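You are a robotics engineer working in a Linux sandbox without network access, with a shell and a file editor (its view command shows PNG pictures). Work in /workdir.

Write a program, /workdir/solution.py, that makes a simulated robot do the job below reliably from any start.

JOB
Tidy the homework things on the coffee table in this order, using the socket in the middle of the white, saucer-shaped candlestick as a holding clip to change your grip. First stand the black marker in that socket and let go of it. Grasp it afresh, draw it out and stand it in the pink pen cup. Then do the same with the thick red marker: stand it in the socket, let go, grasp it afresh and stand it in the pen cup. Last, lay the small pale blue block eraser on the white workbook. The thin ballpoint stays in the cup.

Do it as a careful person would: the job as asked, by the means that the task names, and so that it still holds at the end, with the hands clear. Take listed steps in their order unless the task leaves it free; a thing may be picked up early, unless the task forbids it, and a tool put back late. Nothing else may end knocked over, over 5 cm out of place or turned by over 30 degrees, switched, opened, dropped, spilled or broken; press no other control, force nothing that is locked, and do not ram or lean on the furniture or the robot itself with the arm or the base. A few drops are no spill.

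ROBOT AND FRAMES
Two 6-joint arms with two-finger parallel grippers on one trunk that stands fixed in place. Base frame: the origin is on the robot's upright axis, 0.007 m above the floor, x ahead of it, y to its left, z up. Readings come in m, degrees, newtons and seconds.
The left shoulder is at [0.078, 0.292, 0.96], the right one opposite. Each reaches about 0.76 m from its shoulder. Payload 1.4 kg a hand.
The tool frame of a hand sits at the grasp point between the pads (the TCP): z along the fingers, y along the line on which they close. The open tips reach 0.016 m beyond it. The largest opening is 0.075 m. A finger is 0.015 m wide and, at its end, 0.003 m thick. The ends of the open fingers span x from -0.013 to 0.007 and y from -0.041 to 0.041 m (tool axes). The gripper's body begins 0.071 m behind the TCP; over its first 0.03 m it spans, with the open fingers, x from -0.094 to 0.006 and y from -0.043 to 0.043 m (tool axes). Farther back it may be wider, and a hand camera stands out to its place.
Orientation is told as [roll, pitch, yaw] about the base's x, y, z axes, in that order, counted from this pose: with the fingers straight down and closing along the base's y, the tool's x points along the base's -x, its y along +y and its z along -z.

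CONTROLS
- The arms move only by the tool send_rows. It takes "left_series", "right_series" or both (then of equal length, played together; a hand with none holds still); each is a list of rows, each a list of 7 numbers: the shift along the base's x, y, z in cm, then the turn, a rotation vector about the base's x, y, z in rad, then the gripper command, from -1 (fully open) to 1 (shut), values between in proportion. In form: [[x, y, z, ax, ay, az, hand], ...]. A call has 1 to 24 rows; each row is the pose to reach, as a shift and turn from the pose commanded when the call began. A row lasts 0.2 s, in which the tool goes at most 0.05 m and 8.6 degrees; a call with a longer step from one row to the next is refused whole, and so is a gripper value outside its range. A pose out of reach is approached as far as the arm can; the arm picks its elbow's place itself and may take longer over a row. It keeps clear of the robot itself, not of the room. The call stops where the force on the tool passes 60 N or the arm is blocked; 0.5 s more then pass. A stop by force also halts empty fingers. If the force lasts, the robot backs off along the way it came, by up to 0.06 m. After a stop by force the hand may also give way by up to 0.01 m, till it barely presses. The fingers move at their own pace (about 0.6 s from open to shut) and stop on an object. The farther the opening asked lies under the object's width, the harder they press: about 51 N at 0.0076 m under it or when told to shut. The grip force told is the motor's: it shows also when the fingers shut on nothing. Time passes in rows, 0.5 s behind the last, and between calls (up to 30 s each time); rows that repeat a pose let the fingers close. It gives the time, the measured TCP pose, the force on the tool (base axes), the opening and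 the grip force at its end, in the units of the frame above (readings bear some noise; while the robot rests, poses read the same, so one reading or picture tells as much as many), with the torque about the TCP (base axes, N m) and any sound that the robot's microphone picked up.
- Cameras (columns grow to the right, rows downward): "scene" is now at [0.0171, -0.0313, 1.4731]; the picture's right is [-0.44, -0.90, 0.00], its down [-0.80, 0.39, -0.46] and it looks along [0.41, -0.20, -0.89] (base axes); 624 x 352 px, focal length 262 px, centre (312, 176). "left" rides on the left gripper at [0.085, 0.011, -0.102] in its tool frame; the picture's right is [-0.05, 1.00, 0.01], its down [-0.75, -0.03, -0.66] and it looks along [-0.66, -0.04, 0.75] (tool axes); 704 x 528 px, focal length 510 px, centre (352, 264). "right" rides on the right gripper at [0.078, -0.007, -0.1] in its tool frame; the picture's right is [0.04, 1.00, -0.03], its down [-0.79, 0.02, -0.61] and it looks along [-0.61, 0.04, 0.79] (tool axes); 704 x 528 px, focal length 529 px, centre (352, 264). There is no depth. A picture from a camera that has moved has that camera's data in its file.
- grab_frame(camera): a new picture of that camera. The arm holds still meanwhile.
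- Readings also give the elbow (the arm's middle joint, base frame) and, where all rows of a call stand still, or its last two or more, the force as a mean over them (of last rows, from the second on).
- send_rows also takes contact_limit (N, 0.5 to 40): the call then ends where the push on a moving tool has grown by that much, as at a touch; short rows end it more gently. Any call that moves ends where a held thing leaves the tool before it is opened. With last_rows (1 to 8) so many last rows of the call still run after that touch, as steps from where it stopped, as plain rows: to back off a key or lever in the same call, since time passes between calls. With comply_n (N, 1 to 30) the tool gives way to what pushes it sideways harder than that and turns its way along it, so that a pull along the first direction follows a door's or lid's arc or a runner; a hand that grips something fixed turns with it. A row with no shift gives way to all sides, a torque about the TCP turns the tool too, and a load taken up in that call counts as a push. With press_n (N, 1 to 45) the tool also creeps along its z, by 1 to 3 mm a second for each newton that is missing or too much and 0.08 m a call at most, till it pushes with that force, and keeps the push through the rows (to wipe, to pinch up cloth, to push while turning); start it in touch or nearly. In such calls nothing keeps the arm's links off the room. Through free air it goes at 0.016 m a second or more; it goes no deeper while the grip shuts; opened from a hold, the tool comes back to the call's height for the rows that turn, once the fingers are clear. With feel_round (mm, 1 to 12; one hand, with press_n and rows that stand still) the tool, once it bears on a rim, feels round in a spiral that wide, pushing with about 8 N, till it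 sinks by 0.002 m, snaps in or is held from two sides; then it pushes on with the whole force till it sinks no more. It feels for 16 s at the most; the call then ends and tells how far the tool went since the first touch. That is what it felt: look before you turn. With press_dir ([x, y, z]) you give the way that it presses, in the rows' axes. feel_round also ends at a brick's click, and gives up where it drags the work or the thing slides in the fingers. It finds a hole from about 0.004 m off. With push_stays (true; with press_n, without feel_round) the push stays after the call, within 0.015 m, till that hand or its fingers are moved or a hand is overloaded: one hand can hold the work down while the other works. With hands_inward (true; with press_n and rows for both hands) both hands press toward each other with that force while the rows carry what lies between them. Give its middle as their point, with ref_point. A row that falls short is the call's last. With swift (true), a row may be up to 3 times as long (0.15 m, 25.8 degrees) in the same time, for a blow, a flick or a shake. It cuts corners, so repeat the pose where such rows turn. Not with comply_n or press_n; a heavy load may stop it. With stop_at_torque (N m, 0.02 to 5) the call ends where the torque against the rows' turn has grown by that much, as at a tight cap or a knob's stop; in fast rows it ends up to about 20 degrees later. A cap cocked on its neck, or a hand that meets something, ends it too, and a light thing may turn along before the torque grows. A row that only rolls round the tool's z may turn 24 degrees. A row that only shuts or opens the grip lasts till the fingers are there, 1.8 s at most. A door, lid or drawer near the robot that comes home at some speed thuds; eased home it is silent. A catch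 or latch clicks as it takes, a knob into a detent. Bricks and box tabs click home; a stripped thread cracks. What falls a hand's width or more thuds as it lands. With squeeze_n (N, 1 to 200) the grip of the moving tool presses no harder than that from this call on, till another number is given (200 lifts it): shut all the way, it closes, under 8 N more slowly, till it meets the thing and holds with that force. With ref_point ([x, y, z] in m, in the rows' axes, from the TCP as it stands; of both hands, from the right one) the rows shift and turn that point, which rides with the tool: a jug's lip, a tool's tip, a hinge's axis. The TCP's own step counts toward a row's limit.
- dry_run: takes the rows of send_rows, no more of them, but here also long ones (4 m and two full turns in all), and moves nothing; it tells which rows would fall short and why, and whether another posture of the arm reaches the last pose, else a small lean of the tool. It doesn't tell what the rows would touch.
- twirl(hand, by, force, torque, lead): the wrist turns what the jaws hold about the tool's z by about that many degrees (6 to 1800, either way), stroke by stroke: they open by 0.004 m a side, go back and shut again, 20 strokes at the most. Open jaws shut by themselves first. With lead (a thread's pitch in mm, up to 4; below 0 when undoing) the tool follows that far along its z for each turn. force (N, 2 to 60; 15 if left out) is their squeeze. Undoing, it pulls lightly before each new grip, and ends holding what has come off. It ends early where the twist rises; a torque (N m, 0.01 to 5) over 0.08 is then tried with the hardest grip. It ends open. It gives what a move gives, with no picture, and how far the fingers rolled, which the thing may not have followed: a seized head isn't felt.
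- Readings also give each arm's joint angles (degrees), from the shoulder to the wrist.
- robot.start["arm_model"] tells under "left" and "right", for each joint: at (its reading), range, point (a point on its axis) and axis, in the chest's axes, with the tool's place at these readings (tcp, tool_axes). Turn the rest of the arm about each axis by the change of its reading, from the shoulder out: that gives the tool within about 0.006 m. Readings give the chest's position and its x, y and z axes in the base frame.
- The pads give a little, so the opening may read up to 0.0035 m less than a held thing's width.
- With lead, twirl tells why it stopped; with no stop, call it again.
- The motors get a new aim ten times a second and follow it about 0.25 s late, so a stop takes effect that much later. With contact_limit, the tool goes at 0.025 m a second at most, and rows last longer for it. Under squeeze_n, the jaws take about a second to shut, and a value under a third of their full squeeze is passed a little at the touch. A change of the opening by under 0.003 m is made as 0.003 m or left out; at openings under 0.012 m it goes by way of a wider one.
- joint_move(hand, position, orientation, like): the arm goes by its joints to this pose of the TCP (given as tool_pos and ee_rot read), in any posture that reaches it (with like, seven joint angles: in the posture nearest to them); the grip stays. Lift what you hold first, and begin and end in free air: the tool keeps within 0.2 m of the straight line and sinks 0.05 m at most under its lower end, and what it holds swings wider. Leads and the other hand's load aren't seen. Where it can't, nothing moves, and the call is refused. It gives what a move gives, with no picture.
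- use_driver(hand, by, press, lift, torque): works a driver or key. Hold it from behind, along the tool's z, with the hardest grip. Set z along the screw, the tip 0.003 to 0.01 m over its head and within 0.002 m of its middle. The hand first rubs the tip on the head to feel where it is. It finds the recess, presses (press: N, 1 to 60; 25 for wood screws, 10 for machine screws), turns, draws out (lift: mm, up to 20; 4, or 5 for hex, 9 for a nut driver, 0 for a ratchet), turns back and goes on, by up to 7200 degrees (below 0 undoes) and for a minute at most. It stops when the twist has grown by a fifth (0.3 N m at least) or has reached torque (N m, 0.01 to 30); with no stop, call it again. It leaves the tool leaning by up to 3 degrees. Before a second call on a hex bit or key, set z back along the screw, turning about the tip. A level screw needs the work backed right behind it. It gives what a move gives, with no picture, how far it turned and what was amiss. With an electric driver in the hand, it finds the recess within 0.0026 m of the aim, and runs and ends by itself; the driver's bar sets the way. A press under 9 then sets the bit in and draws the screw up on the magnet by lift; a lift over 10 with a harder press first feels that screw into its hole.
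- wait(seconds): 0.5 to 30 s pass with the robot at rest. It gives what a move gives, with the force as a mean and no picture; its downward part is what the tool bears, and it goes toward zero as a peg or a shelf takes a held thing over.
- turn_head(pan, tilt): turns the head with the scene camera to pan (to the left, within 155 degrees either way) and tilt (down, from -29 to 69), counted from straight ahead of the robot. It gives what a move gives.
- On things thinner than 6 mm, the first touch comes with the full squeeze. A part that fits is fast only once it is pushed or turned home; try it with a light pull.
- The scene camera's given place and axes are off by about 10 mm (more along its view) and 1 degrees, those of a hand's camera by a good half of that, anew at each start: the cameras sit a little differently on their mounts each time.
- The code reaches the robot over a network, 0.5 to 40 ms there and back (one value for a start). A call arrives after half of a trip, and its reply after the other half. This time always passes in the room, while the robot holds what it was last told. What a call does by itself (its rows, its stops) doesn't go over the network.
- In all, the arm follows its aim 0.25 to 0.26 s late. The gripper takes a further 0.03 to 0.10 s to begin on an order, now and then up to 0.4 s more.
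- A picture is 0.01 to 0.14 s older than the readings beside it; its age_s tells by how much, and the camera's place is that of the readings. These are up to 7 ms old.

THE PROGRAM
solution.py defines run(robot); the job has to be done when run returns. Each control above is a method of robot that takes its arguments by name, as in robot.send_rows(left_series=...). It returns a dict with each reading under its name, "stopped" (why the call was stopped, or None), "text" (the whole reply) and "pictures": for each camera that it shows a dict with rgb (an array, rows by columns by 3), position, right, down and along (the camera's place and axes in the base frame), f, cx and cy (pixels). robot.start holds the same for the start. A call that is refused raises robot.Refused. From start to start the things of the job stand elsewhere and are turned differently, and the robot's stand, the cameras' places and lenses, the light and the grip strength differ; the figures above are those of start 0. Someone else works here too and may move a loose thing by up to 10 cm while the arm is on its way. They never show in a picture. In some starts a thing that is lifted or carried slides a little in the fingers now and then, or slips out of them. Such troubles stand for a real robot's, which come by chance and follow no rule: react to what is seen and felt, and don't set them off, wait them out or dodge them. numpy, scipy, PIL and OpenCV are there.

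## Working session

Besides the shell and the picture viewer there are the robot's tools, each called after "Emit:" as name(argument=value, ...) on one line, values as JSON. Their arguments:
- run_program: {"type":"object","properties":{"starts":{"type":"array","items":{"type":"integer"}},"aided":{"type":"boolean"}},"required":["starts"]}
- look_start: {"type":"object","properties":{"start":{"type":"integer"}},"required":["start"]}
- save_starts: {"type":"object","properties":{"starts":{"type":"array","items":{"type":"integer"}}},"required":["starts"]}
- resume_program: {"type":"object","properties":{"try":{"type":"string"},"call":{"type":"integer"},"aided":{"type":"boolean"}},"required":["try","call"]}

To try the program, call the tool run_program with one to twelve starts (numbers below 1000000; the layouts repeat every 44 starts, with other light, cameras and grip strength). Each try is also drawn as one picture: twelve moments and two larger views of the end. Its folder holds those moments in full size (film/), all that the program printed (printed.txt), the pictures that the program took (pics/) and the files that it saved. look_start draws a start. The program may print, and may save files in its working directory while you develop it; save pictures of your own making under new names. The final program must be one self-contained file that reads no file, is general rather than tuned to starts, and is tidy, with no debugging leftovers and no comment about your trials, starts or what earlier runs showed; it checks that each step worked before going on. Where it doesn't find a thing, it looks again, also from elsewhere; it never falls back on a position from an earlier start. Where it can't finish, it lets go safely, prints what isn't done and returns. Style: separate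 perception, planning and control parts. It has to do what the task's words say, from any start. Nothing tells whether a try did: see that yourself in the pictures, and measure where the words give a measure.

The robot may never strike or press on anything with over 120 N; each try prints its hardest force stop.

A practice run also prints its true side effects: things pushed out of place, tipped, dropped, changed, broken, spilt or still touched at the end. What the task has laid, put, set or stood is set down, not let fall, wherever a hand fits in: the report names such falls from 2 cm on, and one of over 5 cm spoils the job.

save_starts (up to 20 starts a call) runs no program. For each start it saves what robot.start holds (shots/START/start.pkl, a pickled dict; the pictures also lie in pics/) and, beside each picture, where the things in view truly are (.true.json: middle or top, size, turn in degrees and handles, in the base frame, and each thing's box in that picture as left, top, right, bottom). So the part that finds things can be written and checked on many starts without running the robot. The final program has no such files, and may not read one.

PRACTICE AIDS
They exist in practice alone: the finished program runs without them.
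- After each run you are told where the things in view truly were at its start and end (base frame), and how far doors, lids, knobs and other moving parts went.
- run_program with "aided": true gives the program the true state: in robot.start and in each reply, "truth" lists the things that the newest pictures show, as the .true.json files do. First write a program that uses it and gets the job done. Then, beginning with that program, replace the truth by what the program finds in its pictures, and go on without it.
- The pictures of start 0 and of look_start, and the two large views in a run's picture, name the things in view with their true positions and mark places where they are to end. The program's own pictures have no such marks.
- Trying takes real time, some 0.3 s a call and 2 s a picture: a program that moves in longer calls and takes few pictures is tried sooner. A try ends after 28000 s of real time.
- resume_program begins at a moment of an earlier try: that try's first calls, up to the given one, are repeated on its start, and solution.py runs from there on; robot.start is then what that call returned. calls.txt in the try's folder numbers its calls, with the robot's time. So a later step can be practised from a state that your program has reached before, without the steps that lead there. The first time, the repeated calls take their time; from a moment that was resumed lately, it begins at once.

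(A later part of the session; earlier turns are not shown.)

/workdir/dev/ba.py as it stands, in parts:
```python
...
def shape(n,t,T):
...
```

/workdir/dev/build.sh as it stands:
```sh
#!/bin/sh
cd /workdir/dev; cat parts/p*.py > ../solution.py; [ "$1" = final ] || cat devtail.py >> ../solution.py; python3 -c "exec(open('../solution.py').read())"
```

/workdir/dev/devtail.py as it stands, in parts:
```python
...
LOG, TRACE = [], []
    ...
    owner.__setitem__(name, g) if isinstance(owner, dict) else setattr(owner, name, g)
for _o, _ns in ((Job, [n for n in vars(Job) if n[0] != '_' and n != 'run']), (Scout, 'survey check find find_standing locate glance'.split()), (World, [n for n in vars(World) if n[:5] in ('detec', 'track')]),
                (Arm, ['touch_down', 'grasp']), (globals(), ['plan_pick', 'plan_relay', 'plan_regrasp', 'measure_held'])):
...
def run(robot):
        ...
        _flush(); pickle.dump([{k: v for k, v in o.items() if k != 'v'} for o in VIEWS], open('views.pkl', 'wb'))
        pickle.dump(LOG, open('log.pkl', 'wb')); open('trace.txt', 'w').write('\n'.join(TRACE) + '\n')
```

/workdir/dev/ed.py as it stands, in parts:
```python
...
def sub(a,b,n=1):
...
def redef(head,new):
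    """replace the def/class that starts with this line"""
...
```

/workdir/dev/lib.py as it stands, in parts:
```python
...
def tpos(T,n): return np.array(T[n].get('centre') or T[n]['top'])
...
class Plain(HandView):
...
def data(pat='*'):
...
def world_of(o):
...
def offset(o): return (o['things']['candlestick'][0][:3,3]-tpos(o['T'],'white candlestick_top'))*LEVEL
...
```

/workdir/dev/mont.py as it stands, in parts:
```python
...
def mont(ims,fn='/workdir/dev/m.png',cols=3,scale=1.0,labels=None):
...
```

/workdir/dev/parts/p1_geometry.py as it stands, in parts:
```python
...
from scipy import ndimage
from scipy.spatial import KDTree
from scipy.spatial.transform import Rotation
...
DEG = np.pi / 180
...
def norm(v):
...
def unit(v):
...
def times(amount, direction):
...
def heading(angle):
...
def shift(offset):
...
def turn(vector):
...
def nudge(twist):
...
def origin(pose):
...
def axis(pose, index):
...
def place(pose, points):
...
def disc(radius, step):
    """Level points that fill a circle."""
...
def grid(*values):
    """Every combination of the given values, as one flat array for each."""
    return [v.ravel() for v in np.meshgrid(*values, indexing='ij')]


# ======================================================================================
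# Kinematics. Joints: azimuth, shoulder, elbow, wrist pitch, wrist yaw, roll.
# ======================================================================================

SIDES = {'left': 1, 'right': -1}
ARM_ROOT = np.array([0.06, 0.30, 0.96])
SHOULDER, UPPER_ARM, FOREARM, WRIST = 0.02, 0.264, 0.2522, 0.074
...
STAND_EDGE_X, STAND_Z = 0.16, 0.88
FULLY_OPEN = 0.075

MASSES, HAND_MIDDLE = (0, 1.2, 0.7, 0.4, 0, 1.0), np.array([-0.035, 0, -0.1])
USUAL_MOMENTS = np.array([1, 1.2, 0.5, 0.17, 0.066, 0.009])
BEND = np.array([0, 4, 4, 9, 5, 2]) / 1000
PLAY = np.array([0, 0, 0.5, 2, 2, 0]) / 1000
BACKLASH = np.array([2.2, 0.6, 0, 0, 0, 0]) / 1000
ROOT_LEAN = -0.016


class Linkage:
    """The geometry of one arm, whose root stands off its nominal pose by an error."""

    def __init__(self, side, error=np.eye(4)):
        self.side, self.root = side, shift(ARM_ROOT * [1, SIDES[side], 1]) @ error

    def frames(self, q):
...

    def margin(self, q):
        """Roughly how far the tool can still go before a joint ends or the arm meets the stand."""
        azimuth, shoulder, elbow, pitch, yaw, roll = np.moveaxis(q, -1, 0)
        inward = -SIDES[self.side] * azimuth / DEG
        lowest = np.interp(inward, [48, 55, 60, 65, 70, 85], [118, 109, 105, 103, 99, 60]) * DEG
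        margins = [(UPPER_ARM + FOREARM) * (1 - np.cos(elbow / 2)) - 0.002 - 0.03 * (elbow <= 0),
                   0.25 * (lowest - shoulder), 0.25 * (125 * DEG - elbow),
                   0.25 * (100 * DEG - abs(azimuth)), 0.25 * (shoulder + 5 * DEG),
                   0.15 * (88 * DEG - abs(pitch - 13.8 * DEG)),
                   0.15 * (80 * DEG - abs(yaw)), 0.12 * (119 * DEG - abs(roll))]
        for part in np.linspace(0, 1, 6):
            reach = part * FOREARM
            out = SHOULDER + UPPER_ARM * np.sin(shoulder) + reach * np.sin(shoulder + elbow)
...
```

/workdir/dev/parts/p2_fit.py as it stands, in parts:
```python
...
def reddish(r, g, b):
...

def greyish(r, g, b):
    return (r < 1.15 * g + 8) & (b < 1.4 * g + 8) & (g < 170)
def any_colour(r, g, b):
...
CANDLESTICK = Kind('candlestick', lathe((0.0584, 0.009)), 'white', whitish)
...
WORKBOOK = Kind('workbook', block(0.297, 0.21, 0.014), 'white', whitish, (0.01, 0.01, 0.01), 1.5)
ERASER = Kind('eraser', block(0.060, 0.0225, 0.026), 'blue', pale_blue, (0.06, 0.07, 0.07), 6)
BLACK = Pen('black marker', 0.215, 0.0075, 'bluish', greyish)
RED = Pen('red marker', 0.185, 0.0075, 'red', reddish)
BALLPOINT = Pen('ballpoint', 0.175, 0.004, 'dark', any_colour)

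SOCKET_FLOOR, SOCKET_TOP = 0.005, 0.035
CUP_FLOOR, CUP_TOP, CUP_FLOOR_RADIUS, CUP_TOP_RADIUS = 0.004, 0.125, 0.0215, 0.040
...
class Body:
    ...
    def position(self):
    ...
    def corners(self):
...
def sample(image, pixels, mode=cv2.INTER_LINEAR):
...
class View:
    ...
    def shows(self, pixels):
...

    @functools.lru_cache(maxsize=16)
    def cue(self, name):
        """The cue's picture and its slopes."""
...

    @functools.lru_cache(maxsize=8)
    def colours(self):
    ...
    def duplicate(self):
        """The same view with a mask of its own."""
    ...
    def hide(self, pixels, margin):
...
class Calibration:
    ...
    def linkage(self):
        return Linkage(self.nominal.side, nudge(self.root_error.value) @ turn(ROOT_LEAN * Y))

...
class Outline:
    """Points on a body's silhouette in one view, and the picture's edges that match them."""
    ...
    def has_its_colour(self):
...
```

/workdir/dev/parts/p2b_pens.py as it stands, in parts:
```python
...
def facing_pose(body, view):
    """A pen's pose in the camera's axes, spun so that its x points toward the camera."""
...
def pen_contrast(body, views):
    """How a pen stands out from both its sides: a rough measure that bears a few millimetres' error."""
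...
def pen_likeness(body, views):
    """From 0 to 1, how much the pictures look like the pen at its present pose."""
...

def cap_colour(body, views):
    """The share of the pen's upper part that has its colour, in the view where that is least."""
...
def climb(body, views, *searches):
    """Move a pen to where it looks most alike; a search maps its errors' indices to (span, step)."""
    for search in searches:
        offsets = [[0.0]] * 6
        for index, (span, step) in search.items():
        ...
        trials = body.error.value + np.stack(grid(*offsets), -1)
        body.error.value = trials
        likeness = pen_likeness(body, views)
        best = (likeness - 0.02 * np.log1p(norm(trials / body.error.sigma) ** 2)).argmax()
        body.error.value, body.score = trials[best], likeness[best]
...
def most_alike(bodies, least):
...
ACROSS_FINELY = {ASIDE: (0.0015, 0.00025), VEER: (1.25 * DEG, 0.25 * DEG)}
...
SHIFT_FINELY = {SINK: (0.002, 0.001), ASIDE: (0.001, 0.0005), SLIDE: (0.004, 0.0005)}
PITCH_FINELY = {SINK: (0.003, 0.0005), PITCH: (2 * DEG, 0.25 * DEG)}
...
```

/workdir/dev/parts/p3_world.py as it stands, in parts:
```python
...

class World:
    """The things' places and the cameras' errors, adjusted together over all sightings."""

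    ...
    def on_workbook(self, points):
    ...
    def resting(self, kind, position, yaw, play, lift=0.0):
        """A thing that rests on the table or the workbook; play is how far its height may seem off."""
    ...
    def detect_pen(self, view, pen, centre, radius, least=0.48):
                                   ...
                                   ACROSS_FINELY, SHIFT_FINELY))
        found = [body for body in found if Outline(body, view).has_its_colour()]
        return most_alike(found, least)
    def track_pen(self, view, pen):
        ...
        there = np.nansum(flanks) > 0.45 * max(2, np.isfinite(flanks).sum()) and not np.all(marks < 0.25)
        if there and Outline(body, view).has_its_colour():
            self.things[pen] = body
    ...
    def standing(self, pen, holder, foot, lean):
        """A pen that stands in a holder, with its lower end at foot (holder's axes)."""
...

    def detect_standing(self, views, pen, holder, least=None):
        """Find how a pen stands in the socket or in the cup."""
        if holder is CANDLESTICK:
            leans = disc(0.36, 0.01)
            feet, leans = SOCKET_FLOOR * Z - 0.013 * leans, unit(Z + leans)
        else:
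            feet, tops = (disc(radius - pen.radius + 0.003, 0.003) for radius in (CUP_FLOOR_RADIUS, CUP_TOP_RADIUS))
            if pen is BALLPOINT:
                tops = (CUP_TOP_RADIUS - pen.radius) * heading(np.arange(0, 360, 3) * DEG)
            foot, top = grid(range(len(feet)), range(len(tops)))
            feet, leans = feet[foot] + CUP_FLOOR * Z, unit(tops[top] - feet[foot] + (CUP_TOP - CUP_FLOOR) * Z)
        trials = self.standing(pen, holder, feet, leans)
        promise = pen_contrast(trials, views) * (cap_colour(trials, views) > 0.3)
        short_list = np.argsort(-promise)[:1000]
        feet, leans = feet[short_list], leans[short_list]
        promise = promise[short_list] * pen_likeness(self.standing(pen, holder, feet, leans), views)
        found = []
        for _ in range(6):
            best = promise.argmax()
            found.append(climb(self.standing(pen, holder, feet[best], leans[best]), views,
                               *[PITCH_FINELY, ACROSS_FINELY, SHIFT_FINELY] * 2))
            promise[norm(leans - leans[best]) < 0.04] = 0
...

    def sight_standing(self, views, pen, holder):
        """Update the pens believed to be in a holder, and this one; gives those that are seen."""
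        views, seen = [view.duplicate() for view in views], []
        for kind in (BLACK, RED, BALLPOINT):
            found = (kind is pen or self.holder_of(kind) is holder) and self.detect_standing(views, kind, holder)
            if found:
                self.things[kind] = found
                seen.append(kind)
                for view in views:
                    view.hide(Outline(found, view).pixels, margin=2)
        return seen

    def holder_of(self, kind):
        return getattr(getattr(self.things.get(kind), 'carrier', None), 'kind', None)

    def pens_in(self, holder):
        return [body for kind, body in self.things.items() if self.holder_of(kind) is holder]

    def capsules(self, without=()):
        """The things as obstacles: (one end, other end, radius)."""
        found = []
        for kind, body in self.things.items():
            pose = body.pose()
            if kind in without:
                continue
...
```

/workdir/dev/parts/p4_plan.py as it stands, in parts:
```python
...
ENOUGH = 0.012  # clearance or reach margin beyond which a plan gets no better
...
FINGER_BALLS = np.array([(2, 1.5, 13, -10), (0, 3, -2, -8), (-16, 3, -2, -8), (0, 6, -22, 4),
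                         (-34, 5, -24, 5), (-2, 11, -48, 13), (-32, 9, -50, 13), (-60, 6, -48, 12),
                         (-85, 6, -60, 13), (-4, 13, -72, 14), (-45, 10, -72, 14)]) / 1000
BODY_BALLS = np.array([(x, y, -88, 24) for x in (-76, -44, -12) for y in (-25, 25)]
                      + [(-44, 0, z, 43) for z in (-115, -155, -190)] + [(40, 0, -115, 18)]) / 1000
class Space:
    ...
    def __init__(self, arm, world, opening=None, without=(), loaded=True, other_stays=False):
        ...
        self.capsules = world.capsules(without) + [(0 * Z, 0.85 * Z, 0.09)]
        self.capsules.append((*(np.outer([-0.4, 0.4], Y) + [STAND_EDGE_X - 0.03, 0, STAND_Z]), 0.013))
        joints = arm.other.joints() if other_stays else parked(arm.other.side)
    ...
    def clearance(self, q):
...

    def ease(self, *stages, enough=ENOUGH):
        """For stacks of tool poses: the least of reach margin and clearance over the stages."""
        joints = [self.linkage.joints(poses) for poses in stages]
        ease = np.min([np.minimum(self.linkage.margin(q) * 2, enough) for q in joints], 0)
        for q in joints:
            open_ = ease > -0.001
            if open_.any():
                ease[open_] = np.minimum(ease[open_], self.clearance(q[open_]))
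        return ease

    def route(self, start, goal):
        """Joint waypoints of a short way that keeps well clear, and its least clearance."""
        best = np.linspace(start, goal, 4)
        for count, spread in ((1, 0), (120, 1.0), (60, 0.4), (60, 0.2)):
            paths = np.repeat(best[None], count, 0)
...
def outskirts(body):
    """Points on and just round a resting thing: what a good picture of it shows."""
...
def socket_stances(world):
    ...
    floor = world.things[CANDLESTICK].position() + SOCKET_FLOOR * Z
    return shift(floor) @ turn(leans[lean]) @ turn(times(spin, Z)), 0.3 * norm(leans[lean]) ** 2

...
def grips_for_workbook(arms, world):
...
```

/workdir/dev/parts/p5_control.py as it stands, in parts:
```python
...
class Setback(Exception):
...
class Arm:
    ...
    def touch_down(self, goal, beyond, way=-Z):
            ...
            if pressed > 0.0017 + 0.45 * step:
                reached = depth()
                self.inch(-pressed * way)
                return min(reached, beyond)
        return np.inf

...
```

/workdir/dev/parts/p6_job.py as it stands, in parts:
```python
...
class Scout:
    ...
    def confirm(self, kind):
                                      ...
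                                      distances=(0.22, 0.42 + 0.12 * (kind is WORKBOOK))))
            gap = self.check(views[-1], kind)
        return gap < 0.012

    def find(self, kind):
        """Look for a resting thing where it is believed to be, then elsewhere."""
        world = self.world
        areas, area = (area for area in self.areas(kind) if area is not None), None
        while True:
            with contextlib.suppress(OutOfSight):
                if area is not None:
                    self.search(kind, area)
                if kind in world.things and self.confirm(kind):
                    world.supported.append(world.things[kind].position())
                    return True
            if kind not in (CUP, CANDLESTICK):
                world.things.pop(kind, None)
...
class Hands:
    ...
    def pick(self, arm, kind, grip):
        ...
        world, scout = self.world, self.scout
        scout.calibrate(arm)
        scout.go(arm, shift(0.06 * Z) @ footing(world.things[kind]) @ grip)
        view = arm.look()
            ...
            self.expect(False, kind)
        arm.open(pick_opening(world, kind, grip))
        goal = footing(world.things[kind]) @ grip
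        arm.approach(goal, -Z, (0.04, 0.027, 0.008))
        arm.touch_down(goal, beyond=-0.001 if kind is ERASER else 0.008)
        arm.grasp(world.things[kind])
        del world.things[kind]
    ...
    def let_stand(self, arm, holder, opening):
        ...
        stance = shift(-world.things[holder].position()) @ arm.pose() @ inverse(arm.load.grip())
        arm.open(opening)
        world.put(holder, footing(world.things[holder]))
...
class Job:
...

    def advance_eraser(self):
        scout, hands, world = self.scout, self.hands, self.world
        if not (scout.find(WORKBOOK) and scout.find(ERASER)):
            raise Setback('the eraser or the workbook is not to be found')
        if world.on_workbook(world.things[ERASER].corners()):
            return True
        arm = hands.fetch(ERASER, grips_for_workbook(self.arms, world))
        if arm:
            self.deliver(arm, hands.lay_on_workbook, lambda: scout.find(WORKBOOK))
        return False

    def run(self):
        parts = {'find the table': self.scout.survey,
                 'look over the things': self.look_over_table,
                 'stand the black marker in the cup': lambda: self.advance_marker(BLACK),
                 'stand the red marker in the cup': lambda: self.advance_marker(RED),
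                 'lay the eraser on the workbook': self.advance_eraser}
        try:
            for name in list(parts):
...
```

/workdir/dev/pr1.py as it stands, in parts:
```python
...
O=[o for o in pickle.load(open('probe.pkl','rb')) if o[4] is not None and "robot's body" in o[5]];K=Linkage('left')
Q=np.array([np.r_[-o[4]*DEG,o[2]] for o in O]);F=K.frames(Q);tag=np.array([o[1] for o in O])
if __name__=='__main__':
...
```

View /workdir/dev/m.png

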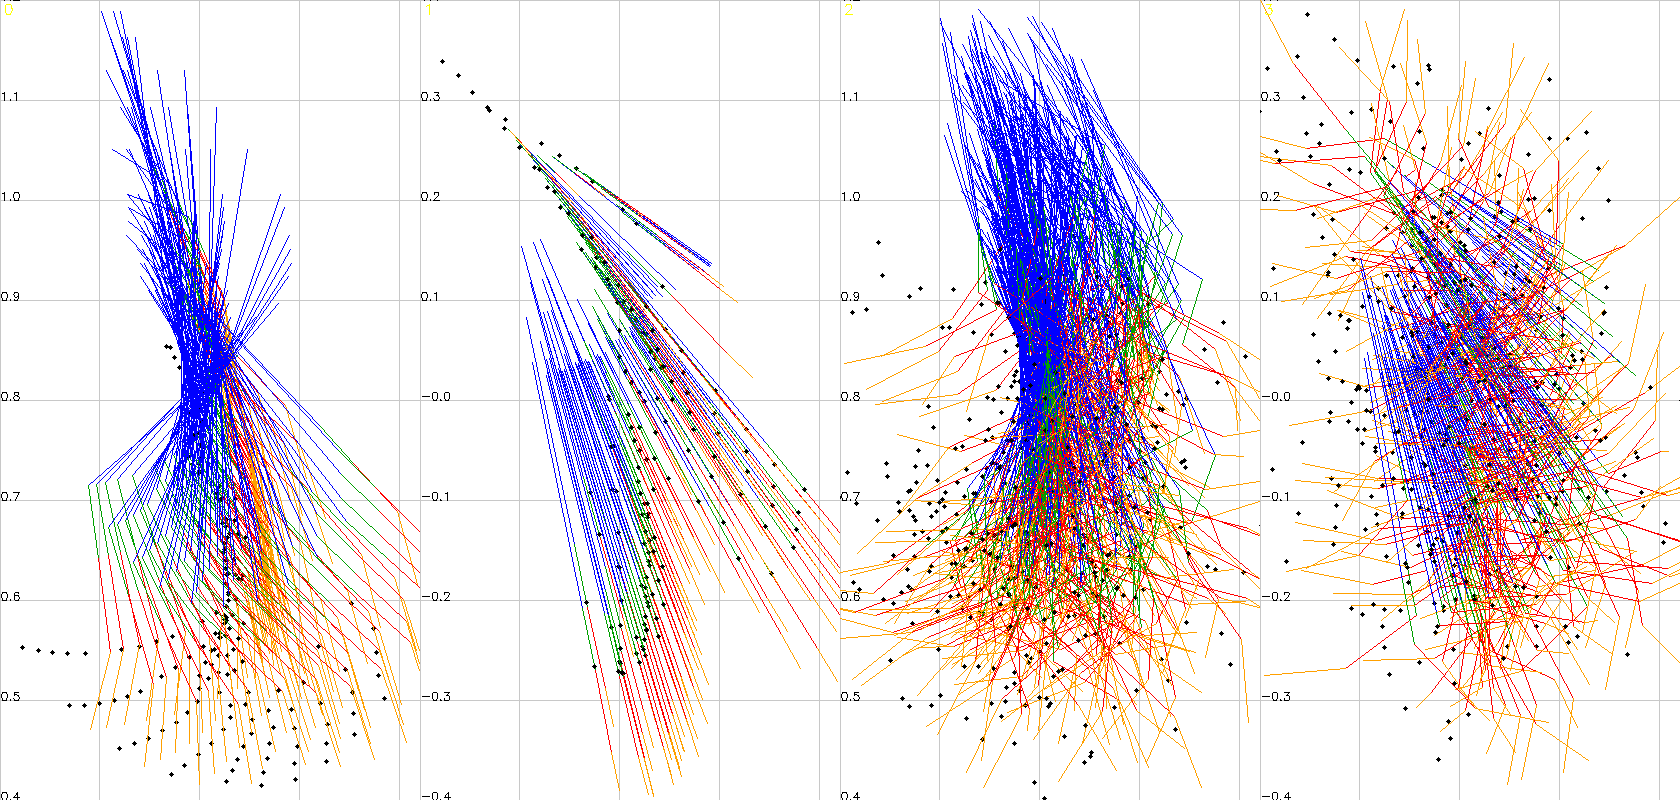

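```bash
cd /workdir/dev && export OMP_NUM_THREADS=1 && cat > pr2.py <<'EOF'
from pr1 import *
from scipy.optimize import least_squares
np.set_printoptions(precision=3)
sh,el,wr,fl,tool=F
fore=np.linspace(origin(el),origin(wr),11,axis=1)
fb=FINGER_BALLS+[0,.0375,0,0];balls=np.vstack([fb,fb*[1,-1,1,1],BODY_BALLS]);balls[:,3]=np.maximum(balls[:,3],.004);HB=place(tool,balls[:,:3]);cam=origin(tool@shift([.08,0,-.1]))
def parts(p):
    X0,Z0,Z1,Rc=p[:4]
    box=lambda c:np.hypot(np.maximum(c[...,0]-X0,0),np.maximum(np.maximum(Z0-c[...,2],c[...,2]-Z1),0))
    col=lambda c:np.hypot(c[...,0],c[...,1])-Rc
    d=lambda c:np.minimum(box(c),col(c))
    off=axis(wr,0)[:,None]*np.linspace(p[10],p[11],11)[:,None]
    return np.stack([(d(fore+off)-np.interp(np.arange(11),[0,3,7,10],p[4:8])).min(1),d(origin(fl))-p[12],(d(HB)-balls[:,3]).min(1)-p[8],d(cam)-p[9]],1)
best=None;rng=np.random.default_rng(0)
for t in range(12):
    p0=np.array([.15,.80,.87,.06,.045,.04,.04,.05,.015,.04,0,0,.05]);p0+=rng.normal(0,.008,13)
    r=least_squares(lambda p:np.r_[parts(p).min(1),.05*(p-p0),p[0]-.15],p0,loss='soft_l1',f_scale=.002)
    if best is None or r.cost<best.cost: best=r
p=best.x;print(p);m=parts(p);print(np.bincount(m.argmin(1)))
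for k in range(4):
    if (m.argmin(1)==k).any(): print(k,np.percentile(m.min(1)[m.argmin(1)==k],[0,5,25,50,75,95,100])*1e3)
print('old',np.percentile(K.margin(Q)[m.argmin(1)==0],[0,5,25,50,75,95,100])*1e3)
for i in np.argsort(-m.min(1))[:8]: print((Q[i]/DEG).round(),(m[i]*1e3).round())
EOF
python3 pr2.py
```

```text
[ 0.177  0.782  0.86   0.098  0.041  0.006  0.002  0.03  -0.014  0.003  0.005  0.001  0.023]
[344   0 152  46]
0 [-25.055  -6.307  -2.409  -0.052   1.945  28.619  93.226]
2 [-75.546 -25.179  -8.248   0.1     5.755  52.741  85.91 ]
3 [-40.69  -29.298  -2.978  -0.189   8.908  42.319  95.593]
old [-34.208 -22.686  -9.347   2.172  10.522  28.02   61.259]
[-54.  79.  32.  97.  59. -49.] [ 97. 142. 120.  96.]
[-41.  90.  57.  57. -68. 106.] [ 93. 180. 114. 225.]
[-56.  79.  51.  72.  67.  11.] [ 87. 108.  86. 123.]
[-54.  54.  87.  17.  75. -58.] [ 87. 105.  79. 159.]
[-36. 102.  79.  47.  60.  63.] [ 74. 164. 149. 158.]
[-39.  88.  99.  49.  58.  60.] [ 70.  87.  73. 112.]
[-50.  91.  80.  34.  55. -37.] [ 66. 135. 113. 152.]
[-46.  39.  92.  69.  20.  19.] [112. 118.  65. 100.]
```

```bash
cd /workdir/dev && export OMP_NUM_THREADS=1 && cat >> pr2.py <<'EOF'
for i in np.argsort(-m.min(1))[:4]: print(O[i][0],O[i][3:5],O[i][5][22:150])
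print([(s,np.percentile(m.min(1)[[o[0]==s for o in O]],[5,50,95])*1e3) for s in SIDES])
EOF
python3 pr2.py | tail -5
```

```text
right (8, np.float64(54.0)) short: row 14 (row 14: the arm would meet the robot's body; short by 0.005 m and 1.0 degrees; no clear posture reaches the last 
left (4, np.float64(41.2)) hort: row 12 (row 12: the arm would meet the robot's body; short by 0.002 m and 252.0 degrees; another posture of the arm reache
right (9, np.float64(56.2)) short: row 12, 13, 14 (row 12: the arm would meet the robot's body; short by 0.004 m and 1.0 degrees; no clear posture reaches t
right (9, np.float64(54.2)) short: row 7, 8, 9, 10, 11, 12, 13, 14 (row 7: the arm would meet the robot's body; short by 0.005 m and 1.0 degrees; no clear p
[('left', array([-10.862,   0.1  ,  12.957])), ('right', array([-29.201,  -0.416,  65.567]))]
```

```bash
cd /workdir/dev && export OMP_NUM_THREADS=1 && sed -i "s/np.r_\[-o\[4\]\*DEG,o\[2\]\]/np.r_[-o[4]*DEG,o[2]*[1,1,1,SIDES[o[0]],SIDES[o[0]]]]/; s/and \"robot's body\" in o\[5\]\]/and \"robot's body\" in o[5] and float(o[5].split(' m and ')[1].split()[0])<9]/" pr1.py && python3 pr2.py | head -14
```

```text
[ 0.161  0.79   0.846  0.088  0.048  0.024  0.014  0.048 -0.002  0.018  0.02  -0.002  0.039]
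[323   0 142  54]
0 [-21.364  -6.982  -1.851  -0.106   2.249   9.961  15.208]
2 [-23.789 -16.005  -3.388   0.19    3.089   9.072  17.245]
3 [-21.908 -16.059  -7.172   0.08    7.538  15.658  16.419]
old [-34.208 -22.739 -11.418   0.027   8.727  18.682  51.569]
[-66.  45.  79.  21. -19.  59.] [ 49.  91.  17. 140.]
[-65.  43.  82.  21.  24. -91.] [53. 92. 47. 16.]
[-73.  51.  76.   3.  46. -98.] [18. 50. 34. 16.]
[-64.  46.  77.  79.  56. -87.] [56. 78. 36. 16.]
[-67.  37. 108. -18.  37. -88.] [52. 48. 30. 15.]
[-58.  98.  87. -65.   0.   0.] [ 15. 108.  98. 127.]
[-73.  52.  85. -12.  47. -86.] [21. 24. 22. 14.]
[-69.  44.  85.  32.  51. -69.] [41. 53. 28. 14.]
```

```bash
cd /workdir/dev && export OMP_NUM_THREADS=1 && cat > pr3.py <<'EOF'
from pr1 import *
from scipy.optimize import least_squares
np.set_printoptions(precision=3)
sh,el,wr,fl,tool=F
def pts(p):
    seg=lambda a,b,n:np.linspace(a,b,n)
    return [(place(el,seg([0,0,-.2],[0,0,0],9)),p[4]),(place(wr,seg([p[6],0,-.24],[p[7],0,0],13)),p[5]),(place(fl,seg([0,0,-.074],[0,0,0],4)),p[8]),
            (place(tool,seg([-.044,0,-.17],[-.044,0,-.09],4)),p[9]),(place(tool,np.array([[p[11],0,p[12]]])),p[10]),(place(tool,np.array([[x,y,z] for y in(-.04,.04) for x,z in((0,0),(-.02,-.04),(-.06,-.05))])),p[13])]
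def parts(p,where=False):
    X0,Z0,Z1,Rc=p[:4]
    box=lambda c:np.hypot(np.maximum(c[...,0]-X0,0),np.maximum(np.maximum(Z0-c[...,2],c[...,2]-Z1),0))
    d=lambda c:np.minimum(box(c),np.hypot(c[...,0],c[...,1])-Rc)
    if where: return np.stack([c[np.arange(len(c)),d(c).argmin(1)] for c,r in pts(p)],1)
    return np.stack([d(c).min(1)-r for c,r in pts(p)],1)
best=None;rng=np.random.default_rng(0)
for t in range(25):
    p0=np.array([.15,.81,.87,.08,.055,.045,-.04,0,.05,.055,.04,.07,-.11,.02]);p0+=rng.normal(0,.012,14)
    r=least_squares(lambda p:np.r_[parts(p).min(1),.05*(p-p0),p[0]-.15],p0,loss='soft_l1',f_scale=.002)
    if best is None or r.cost<best.cost: best=r
p=best.x;print(p);m=parts(p);print(np.bincount(m.argmin(1)));w=parts(p,1)[np.arange(len(m)),m.argmin(1)]
for k in range(6):
    if (m.argmin(1)==k).any(): print(k,np.percentile(m.min(1)[m.argmin(1)==k],[0,5,25,50,75,95,100]).round(4)*1e3)
ims=[]
for j,c in((1,0),(2,.8)):
    im=np.full((300,700,3),255,np.uint8);im[150]=0;im[:,50::100]=200;im[50::50]//=2
    for a,e,k in zip(w,m.min(1),m.argmin(1)): cv2.circle(im,(int(350+(a[j]-c)*1000),int(150-e*5000)),2,[(255,0,0),(0,0,255),(0,160,0),(255,160,0),(0,0,0),(200,0,200)][k],-1)
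    ims.append(im)
mont(ims,cols=2)
EOF
python3 pr3.py
```

```text
[ 0.093  0.827  0.839  0.016  0.096  0.11  -0.119  0.011  0.04   0.099  0.075  0.097 -0.123  0.087]
[126 217   0  20  58  98]
0 [-12.9 -11.7  -4.9  -0.1   5.5  14.6  18. ]
1 [-10.4  -6.3  -2.6   0.2   2.3   6.6  23.3]
3 [-18.9 -16.6  -4.5   0.3   3.5   7.7  21.6]
4 [-28.1  -7.6  -2.7  -0.6   4.7   9.7  16.9]
5 [-18.6 -14.1  -4.9   0.    7.8  16.5  22.1]
```

View /workdir/dev/m.png

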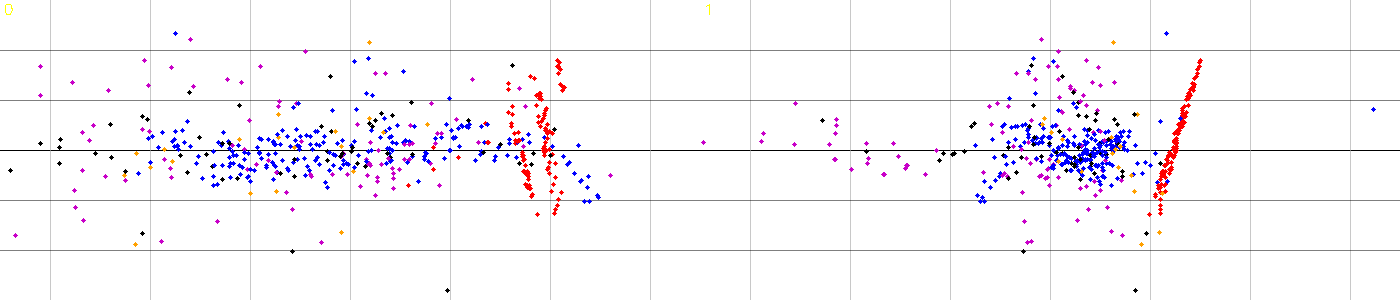

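```bash
cd /workdir/dev && export OMP_NUM_THREADS=1 && python3 w.py .62 014_7:492-495 014_2:330-333 014_2:260-266
```

```text
(no output)
```

View /workdir/dev/m.png

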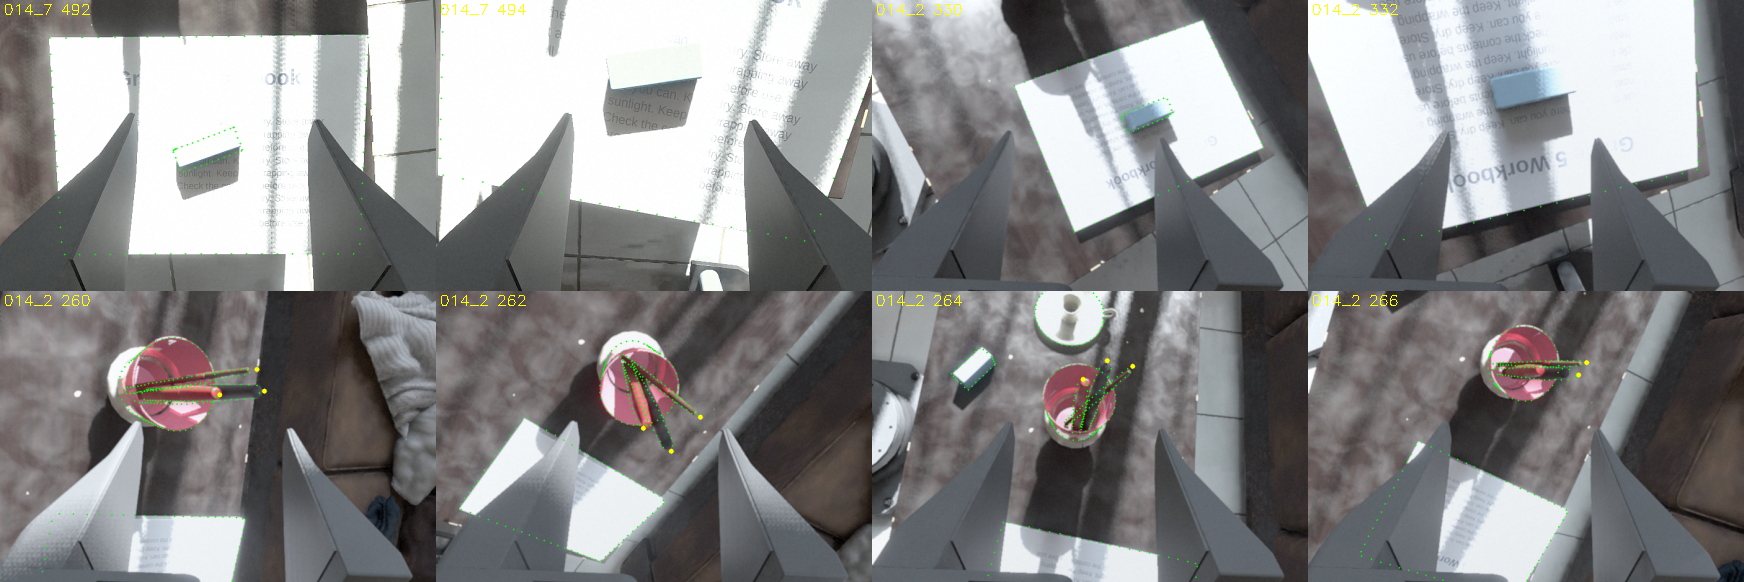

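```bash
cd /workdir/dev && export OMP_NUM_THREADS=1 && cp -r parts parts_v3 && cat > e13.py <<'EOF'
from ed import *
sub('''from scipy.spatial import KDTree''','''from scipy.interpolate import RegularGridInterpolator
from scipy.spatial import KDTree''')
sub('''    return [v.ravel() for v in np.meshgrid(*values, indexing='ij')]
''','''    return [v.ravel() for v in np.meshgrid(*values, indexing='ij')]


def in_batches(function, *stacks, size=1500):
    """The function's results for long stacks, worked out piece by piece to save memory."""
    return np.concatenate([function(*(stack[first:first + size] for stack in stacks))
                           for first in range(0, len(stacks[0]), size)])
''')
# reach
sub('''FULLY_OPEN = 0.075
''','''FULLY_OPEN = 0.075

# How far an arm can swing inward before it meets the stand, by shoulder and elbow angle (degrees).
INWARD_LIMIT = RegularGridInterpolator(
    ((30, 50, 70, 80, 92, 95, 98, 101, 104, 110, 116), (15, 39, 51, 75, 99, 111, 123)),
    np.array([(85, 85, 85, 80, 74, 69, 66), (76, 77, 77, 73, 71, 64, 55), (76, 75, 75, 69, 62, 55, 45),
              (76, 73, 71, 67, 61, 54, 38), (74, 71, 70, 66, 61, 55, 35), (73, 70, 69, 64, 58, 55, 35),
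              (73, 69, 68, 60, 55, 54, 35), (71, 68, 61, 57, 54, 53, 36), (58, 60, 58, 55, 53, 52, 37),
              (53, 54, 54, 54, 52, 50, 45), (50, 51, 51, 51, 49, 48, 46)], float),
    bounds_error=False, fill_value=None)
''')
sub('''    """The geometry of one arm, whose root stands off its nominal pose by an error."""

    def __init__(self, side, error=np.eye(4)):
        self.side, self.root = side, shift(ARM_ROOT * [1, SIDES[side], 1]) @ error
''','''    """The geometry of one arm, whose root and joints may be off from what the robot takes them to be."""

    def __init__(self, side, root_error=np.eye(4), joint_error=0.0):
        self.side, self.joint_error = side, joint_error
        self.root = shift(ARM_ROOT * [1, SIDES[side], 1]) @ root_error
''')
redef('    def margin(', '''
    def margin(self, q):
        """Roughly how far the tool can still go before a joint ends or the arm meets the stand."""
        azimuth, shoulder, elbow, pitch, yaw, roll = np.moveaxis(q - self.joint_error, -1, 0) / DEG
        straightest = np.minimum(q[..., 2], elbow * DEG)
        stretch = (UPPER_ARM + FOREARM) * (1 - np.cos(straightest / 2)) - 0.002 - 0.03 * (straightest <= 0)
        inward_limit = INWARD_LIMIT((shoulder + 1, elbow + 0.5))
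        ends = [0.22 * (inward_limit + SIDES[self.side] * azimuth), 0.25 * (100 - abs(azimuth)),
                0.25 * (118 - shoulder), 0.25 * (shoulder + 5), 0.25 * (125 - elbow),
                0.15 * (88 - abs(pitch - 13.8)), 0.15 * (80 - abs(yaw)), 0.12 * (119 - abs(roll))]
        return np.minimum(stretch, np.min(ends, 0) * DEG)
''')
sub('''        return Linkage(self.nominal.side, nudge(self.root_error.value) @ turn(ROOT_LEAN * Y))''',
'''        root_error = nudge(self.root_error.value) @ turn(ROOT_LEAN * Y)
        return Linkage(self.nominal.side, root_error, self.joint_error.value)''')
sub('''[STAND_EDGE_X - 0.03, 0, STAND_Z]), 0.013))''','''[STAND_EDGE_X - 0.03, 0, STAND_Z - 0.06]), 0.045))''')
redef('    def ease(', '''
    def ease(self, *stages, enough=ENOUGH):
        """For stacks of tool poses: the least of reach margin and clearance over the stages."""
        def least(*stages):
            joints = [self.linkage.joints(poses) for poses in stages]
            ease = np.min([np.minimum(self.linkage.margin(q) * 2, enough) for q in joints], 0)
            for q in joints:
                hopeful = ease > -0.001
                if hopeful.any():
                    ease[hopeful] = np.minimum(ease[hopeful], self.clearance(q[hopeful]))
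            return ease

        return in_batches(least, *(poses.reshape(-1, 4, 4) for poses in stages)).reshape(stages[0].shape[:-2])
''')
# memory
sub('maxsize=16','maxsize=10');sub('maxsize=8','maxsize=4')
sub('''    for search in searches:
        offsets''','''    def likeness_at(errors):
        body.error.value = errors
        return pen_likeness(body, views)

    for search in searches:
        offsets''')
sub('''        body.error.value = trials
        likeness = pen_likeness(body, views)
''','''        likeness = in_batches(likeness_at, trials)
''')
# colours
redef('def greyish(', '''
def partly_black(r, g, b):
    """For rows of pixels across a pen, which mirrors other colours on most of its width."""
    return ((r < 1.15 * g + 8) & (b < 1.4 * g + 8) & (g < 170)).any(-1)


def red_not_black(r, g, b):
    return reddish(r, g, b).any(-1) & ~partly_black(r, g, b)
''')
sub("'bluish', greyish)","'bluish', partly_black)");sub("0.0075, 'red', reddish)","0.0075, 'red', red_not_black)")
sub("0.004, 'dark', any_colour)","0.004, 'dark', lambda r, g, b: any_colour(r, g, b).any(-1))")
redef('def cap_colour(', '''
def pen_colour(body, views, from_part=-0.45):
    """The share of a pen that has its colour, from a part of its length above the middle on."""
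    z, y = grid(np.linspace(from_part, 0.46, 8) * body.kind.length, np.linspace(-0.5, 0.5, 5) * body.kind.radius)
    shares = []
    for view in views:
        pixels = view.pixels(place(facing_pose(body, view), times(y, Y) + times(z, Z)))
        pixels = pixels.reshape(pixels.shape[:-2] + (8, 5, 2))
        coloured = body.kind.colour(*np.moveaxis(sample(view.rgb, pixels).astype(np.float32), -1, 0))
        shares.append(np.where(view.shows(pixels[..., 2, :]), coloured, 0.5).mean(-1))
    return np.mean(shares, 0)
''')
sub("found = [body for body in found if Outline(body, view).has_its_colour()]","found = [body for body in found if pen_colour(body, [view]) > 0.55]")
sub("if there and Outline(body, view).has_its_colour():","if there and pen_colour(body, [view]) >= 0.5:")
redef('    def detect_standing(', '''
    def detect_standing(self, views, pen, holder, least=None):
        """Find how a pen stands in the socket or in the cup."""
        def rough_promise(feet, leans):
            trials = self.standing(pen, holder, feet, leans)
            return pen_contrast(trials, views) * (pen_colour(trials, views, 0.15) > 0.4)

        feet, leans = ways_to_stand(pen, holder)
        promise = in_batches(rough_promise, feet, leans)
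        short_list = np.argsort(-promise)[:1000]
        feet, leans = feet[short_list], leans[short_list]
        promise = promise[short_list] * pen_likeness(self.standing(pen, holder, feet, leans), views)
        found = []
        for _ in range(6):
            best = promise.argmax()
            found.append(climb(self.standing(pen, holder, feet[best], leans[best]), views,
                               *[PITCH_FINELY, ACROSS_FINELY, SHIFT_FINELY] * 2))
            promise[norm(leans - leans[best]) < 0.04] = 0
        found = [body for body in found if pen_colour(body, views, 0.15) > 0.4]
        return most_alike(found, 0.33 + 0.4 / len(views) if least is None else least)
''')
sub('''class World:
''','''def ways_to_stand(pen, holder):
    """Places of the lower end, and directions, that a pen can take in a holder."""
    if holder is CANDLESTICK:
        slopes = disc(0.64, 0.011)
        return times(SOCKET_FLOOR + 0.006 * norm(slopes), Z) - 0.013 * slopes, unit(Z + slopes)
    feet, tops = (disc(radius - pen.radius + 0.003, 0.003) for radius in (CUP_FLOOR_RADIUS, CUP_TOP_RADIUS))
    if pen is BALLPOINT:
        tops = (CUP_TOP_RADIUS - pen.radius) * heading(np.arange(0, 360, 3) * DEG)
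    foot, top = grid(range(len(feet)), range(len(tops)))
    return feet[foot] + CUP_FLOOR * Z, unit(tops[top] - feet[foot] + (CUP_TOP - CUP_FLOOR) * Z)


class World:
''')
redef('    def sight_standing(', '''
    def sight_standing(self, views, pen, holder):
        """Update the pens believed to be in a holder, and this one; gives those that are seen."""
        seen = []
        for kind in (BLACK, RED, BALLPOINT):
            if kind is BALLPOINT:
                views = [view.duplicate() for view in views]
                for view, marker in itertools.product(views, seen):
                    view.hide(Outline(self.things[marker], view).pixels, margin=2)
            found = (kind is pen or self.holder_of(kind) is holder) and self.detect_standing(views, kind, holder)
            if found:
                self.things[kind] = found
                seen.append(kind)
        return seen

    def shows_on_paper(self, view):
        """Whether blue shows where the eraser is believed to be; its sunlit sides look like paper."""
        rim = Outline(self.things[ERASER], view).pixels
        inside, around = (rim.mean(0) + np.multiply.outer(scales, rim - rim.mean(0))
                          for scales in (np.linspace(0.3, 1.1, 9), [1.6, 2]))
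        blueness = view.cue('blue on white')[0]
        paper = np.quantile(sample(blueness, around), 0.8)
        return ((sample(blueness, inside) > paper + 3) & view.shows(inside)).mean() > 0.06
''')
sub('0.3 * norm(leans[lean]) ** 2','0.05 * norm(leans[lean])')
# control
sub('''                reached = depth()
                self.inch(-pressed * way)
                return min(reached, beyond)''','''                reached = depth()
                if not self.load:
                    self.inch(-pressed * way)
                return min(reached, beyond)''')
sub('''        scout.calibrate(arm)
        scout.go(arm, shift(0.06 * Z) @ footing''','''        opening = pick_opening(world, kind, grip)
        scout.calibrate(arm)
        scout.go(arm, shift(0.06 * Z) @ footing''')
sub("arm.open(pick_opening(world, kind, grip))","arm.open(opening)")
sub('''        arm.touch_down(goal, beyond=-0.001 if kind is ERASER else 0.008)
''','''        if arm.touch_down(goal, beyond=-0.001 if kind is ERASER else 0.008) < -0.009:
            raise Setback(f'the fingers did not get down beside the {kind.name}')
''')
sub('''            gap = self.check(views[-1], kind)
        return gap < 0.012
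''','''            gap = self.check(views[-1], kind)
        neighbour = kind is BLACK and self.world.things.get(RED)
        if neighbour and Outline(neighbour, views[-1]).visible.mean() > 0.6:
            self.check(views[-1], RED)
        return gap < 0.012

    def see_on_paper(self):
        """Look from several sides whether the eraser lies where it was laid."""
        views = []
        for _ in range(3):
            views.append(self.look_at(outskirts(self.world.things[ERASER]), tilts=(18, 40), unlike=views))
            if self.world.shows_on_paper(views[-1]):
                return True
        return False
''')
redef('    def advance_eraser(', '''
    def advance_eraser(self):
        scout, hands, world = self.scout, self.hands, self.world

        def laid():
            return ERASER in world.things and world.on_workbook(world.things[ERASER].corners())

        if not scout.find(WORKBOOK):
            raise Setback('the workbook is not to be found')
        if not (laid() and scout.see_on_paper() or scout.find(ERASER)):
            raise Setback('the eraser is not to be found')
        if laid():
            return True
        arm = hands.fetch(ERASER, grips_for_workbook(self.arms, world))
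        if arm:
            self.deliver(arm, hands.lay_on_workbook, lambda: scout.find(WORKBOOK))
        return False
''')
EOF
python3 e13.py && cat > s4.py <<'EOF'
from lib import *
import collections;R=collections.defaultdict(list)
for o in data('01[34]*'):
    if o['load'] or 'workbook' not in o['things'] or 'eraser' not in o['T']: continue
    W=world_of(o);p=tpos(o['T'],'eraser')+offset(o);on=W.on_workbook(p)
    if len(R[o['run'],on])>11: continue
    v=Plain(o);W.things[ERASER]=b=W.resting(ERASER,p if on else W.things[WORKBOOK].position(),o['T']['eraser']['yaw']*DEG,.001)
    if Outline(b,v).visible.mean()>.9: R[o['run'],on].append(int(W.shows_on_paper(v)))
for k in sorted(R,key=lambda k:k[1]): print(k[0][1:3]+k[0][9:],k[1],''.join(map(str,R[k])),end='; ')
EOF
python3 s4.py; echo; cat t_plan.py | head -30
```

```text
130 False 0000000; 1316 False 000000000000; 132 False 000; 134 False 000000000; 141 False 000000000000; 1410 False 00000; 1411 False 000; 142 False 0000000; 144 False 0000; 147 False 00000000000; 148 False 000000000000; 149 False 000; 130 True 11; 1410 True 11; 1411 True 1111; 142 True 111111111111; 144 True 1; 147 True 111111111110; 148 True 1; 149 True 11; 
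from lib import *
class R: pass
def setup(s):
    T=tr.truth(s);r=R();r.start=tr.start(s);A={k:Arm(r,k) for k in SIDES};A['left'].other=A['right'];A['right'].other=A['left']
    for k,a in A.items(): a.told_joints=parked(k)
    W=World();W.table.error.value[0]=T['coffee table']['foot_top_z'][1]-.43
    for n,k in KN.items():
        if k is BALLPOINT or n not in T: continue
        W.things[k]=W.resting(k,tpos(T,n),np.radians(T[n]['yaw']-(90 if n in('red','black','eraser') else 0)),.001);W.supported.append(tpos(T,n))
    if 'ballpoint pen' in T: d=unit((tpos(T,'ballpoint pen')-tpos(T,'pen cup'))*LEVEL);W.things[BALLPOINT]=W.standing(BALLPOINT,CUP,-.012*d,unit(Z+.4*d))
    return T,A,W
if __name__=='__main__':
  for s in (range(int(sys.argv[1]),44,2) if len(sys.argv)==2 else map(int,sys.argv[1:])):
    T,A,W=setup(s);o=f'{s:2d}';t=time.time()
    for k in (BLACK,RED,ERASER):
        if k not in W.things: continue
        g=grips_for_workbook(A,W) if k is ERASER else grips_for_socket(A,W,k)
        m,a,G=plan_pick(A,W,k,g);o+=f' | {a.side[0]}{m*1000:5.1f} {"D" if G[0,0]<0 and k is not ERASER else " "}{np.degrees(np.arcsin(-G[2,2])):2.0f}'
        if m<.004:
            m,a,G,S=plan_relay(A,W,k,g);o+=f' relay {a.side[0]}{m*1000:4.1f}'
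        else:o+=' '*12
        if k is not ERASER:
            W.things[k]=W.standing(k,CANDLESTICK,.005*Z,unit(Z+.22*heading(s)));m,a,G=plan_regrasp(A,W,k);o+=f' re {a.side[0]}{m*1000:4.1f} {np.degrees(np.arcsin(G[2,0])):3.0f}';d=heading(s*2.+k.length*100);W.things[k]=W.standing(k,CUP,-.012*d,unit(Z+.38*d))
    print(o,'%.0fs'%(time.time()-t))
```

```bash
cd /workdir/dev && export OMP_NUM_THREADS=1 && (timeout 560 python3 t_plan.py 0 > tp0.txt 2>&1 & timeout 560 python3 t_plan.py 1 > tp1.txt 2>&1; wait); cat tp0.txt tp1.txt | sort -n | cut -c1-150
```

```text
 0 | l 10.8  68             re l 9.0  10 | l  7.8  61             re l 8.1  10 | r  6.4  54             1s
 1 | r -9.4  50 relay r 5.9 re l 9.8  10 | l-56.1  72 relay r10.5 re l 9.8  10 | r  9.3  66             6s
 2 | l-22.5  61 relay r 8.3 re l 2.9 -40 | l 10.6  62             re l 3.0 -40 | r  8.5  54             3s
 3 | r 11.0  62             re r 9.4   0 | r  9.8  56             re r 9.3   0 | r  9.3  66             1s
 4 | l  8.3  61             re l 9.3   0 | l  7.4  61             re l 6.1  20 | r  9.3  66             1s
 5 | l 11.0  62             re l 9.7   0 | l 11.0  62             re l 9.7   0 | r-84.0  78 relay l11.0 3s
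 6 | l 10.8  68             re l 9.2  10 | l 11.0  62             re l 9.2  10 | r  7.1  66             1s
 7 | l-82.6  72 relay r 7.6 re l 9.8  10 | l-112.0  66 relay r10.0 re l 9.8  10 6s
 8 | l  7.4  66             re l 2.8 -55 | l-46.6  61 relay r10.3 re l 3.0 -40 | r  8.5  54             3s
 9 | l 11.0  62             re l 9.9  10 | l 11.0  62             re l 9.9  10 | r  9.3  66             1s
10 | l  6.2  55             re r 2.8 -55 | l  6.2  56             re r 2.8 -55 | r  9.3  66             1s
11 | l  8.1  62             re l 9.8  10 | l  4.3  62             re l 9.8  10 | l  6.2  54             2s
12 | l 10.8  68             re l 9.3   0 | l  7.8  61             re l 9.3   0 | r-25.3  68 relay l 8.8 3s
13 | r-121.2  77 relay l 6.0 re r 9.8  10 | r-148.4  77 relay r-16.2 re r 9.8  10 | l-80.2  90 relay r 4.0 9s
14 | l 10.6  56             re l 8.1  20 | l 10.6  56             re l 8.8  10 | r-82.7  66 relay l 8.8 3s
15 | l 11.0  62             re l 9.8  10 | l 11.0  62             re l 9.8  10 | l  5.0  54             1s
16 | l  8.7  61             re l 3.3 -25 | l-26.1  61 relay r10.3 re l 2.6 -55 | r-13.8  42 relay l 7.0 4s
17 | l-62.7  72 relay r 7.2 re l 9.7   0 | l-113.1  66 relay r 9.4 re l 9.6  10 | r 11.0  90             7s
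18 | l 11.0  62             re l 7.2  56 | l 11.0  62             re l 4.4  32 | r  3.1  54 relay l 4.1 2s
19 | l  9.9  74             re l 9.8   0 | l  7.8  61             re l 9.8   0 | l  3.1  54 relay l11.0 5s
20 | l 11.0  62             re l 9.2  10 | l 11.0  62             re l 9.1  10 | r-14.1  41 relay l 9.5 3s
21 | l  9.9  74             re l 9.8  10 | l  4.6  72             re l 9.8  10 | l -0.6  54 relay l11.0 4s
22 | l 11.0  62             re l 9.9  10 | l 11.0  62             re l 9.9  10 | r-83.6  90 relay l 9.5 3s
23 | r 10.6  56             re r 9.8   0 | r 10.2  56             re r 9.8   0 | r 11.0  90             1s
24 | l  8.2  61             re l 7.5  66 | l 11.0  62             re l 7.5  20 | r  0.6  54 relay l 8.8 3s
25 | l 10.8  68             re l 9.2  10 | l 11.0  62             re l 9.2  10 | r-11.7  42 relay l11.0 4s
26 | l  8.7  61             re l 7.6  20 | l -1.0  66 relay r10.5 re l 3.0 -40 | r  8.5  54             3s
27 | r-44.7  66 relay r10.4 re l 9.6  10 | l-21.0  72 relay r10.6 re l 9.8  10 | r 10.2  78             8s
28 | l 11.0  62             re l 9.8   0 | l  9.4  62             re l 9.1  10 | r  7.6  75             1s
29 | l-40.5  72 relay r10.4 re l 9.8  10 | l  4.2  74             re l 9.8  10 | r 11.0  90             5s
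30 | l  8.3  62             re l 9.7   0 | l  7.9  55             re l 9.7   0 | l  0.1  54 relay l 9.5 3s
31 | l-16.8  66 relay r10.3 re l 7.0  56 | l  7.8  61             re l 3.1 -40 | r  9.3  66             3s
32 | r-131.6  72 relay l 7.3 re r 9.9  10 | r-144.0  66 relay l 7.4 re r 9.9  10 | l-80.2  90 relay r 4.7 9s
33 | r 11.0  62             re r 9.0  10 | r 11.0  62             re r 8.9  10 | r 11.0  90             1s
34 | l  6.7  72             re l 9.8  10 | l  3.4  80 relay l10.8 re l 9.8  10 | l-13.6  41 relay l11.0 8s
35 | l 11.0  62             re l 9.3  10 | l 11.0  62             re l 8.2  10 | r-80.6  90 relay l 9.5 3s
36 | l 10.6  62             re l 9.8  10 | l 10.6  56             re l 9.8  10 | l  1.5  54 relay l 8.8 3s
37 | l 11.0  62             re l 3.1 -40 | l 10.6  62             re l 3.0 -40 | r  5.5  54             1s
38 | l  7.2  68             re l 9.8   0 | l  4.0  62             re l 9.8   0 | l  6.4  54             1s
39 | l  8.4  55             re l 3.0 -40 | l -7.8  61 relay r 9.3 re l 2.9 -40 | r  8.5  54             2s
40 | l  9.5  74             re l 9.8  10 | l  9.5  74             re l 9.8  10 | r  7.1  66             1s
41 | l  7.9  55             re l 3.1 -40 | l  9.8  56             re l 3.1 -40 | r  3.7  54 relay l 5.6 2s
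42 | r -8.5  61 relay r 9.3 re l 9.2   0 | r-31.7  55 relay r10.0 re r 9.2  10 | r  2.6  66 relay r 5.7 10s
43 | l  6.6  72             re l 9.7   0 | l 10.8  68             re l 9.7   0 | r-28.8  72 relay l10.3 4s
```

```bash
cd /workdir/dev && python3 - <<'EOF'
s=open('devtail.py').read()
s=s.replace("open('trace.txt', 'w').write('\\n'.join(TRACE) + '\\n')","open('trace.txt', 'w').write('\\n'.join(TRACE) + '\\n')\n        import resource; open('use.txt', 'w').write('%d MB %d s\\n' % (resource.getrusage(0).ru_maxrss // 1024, time.process_time()))")
s=s.replace("'survey check find find_standing locate glance'","'survey check find find_standing locate glance see_on_paper'")
open('devtail.py','w').write(s)
EOF
./build.sh
```

```text
(no output)
```

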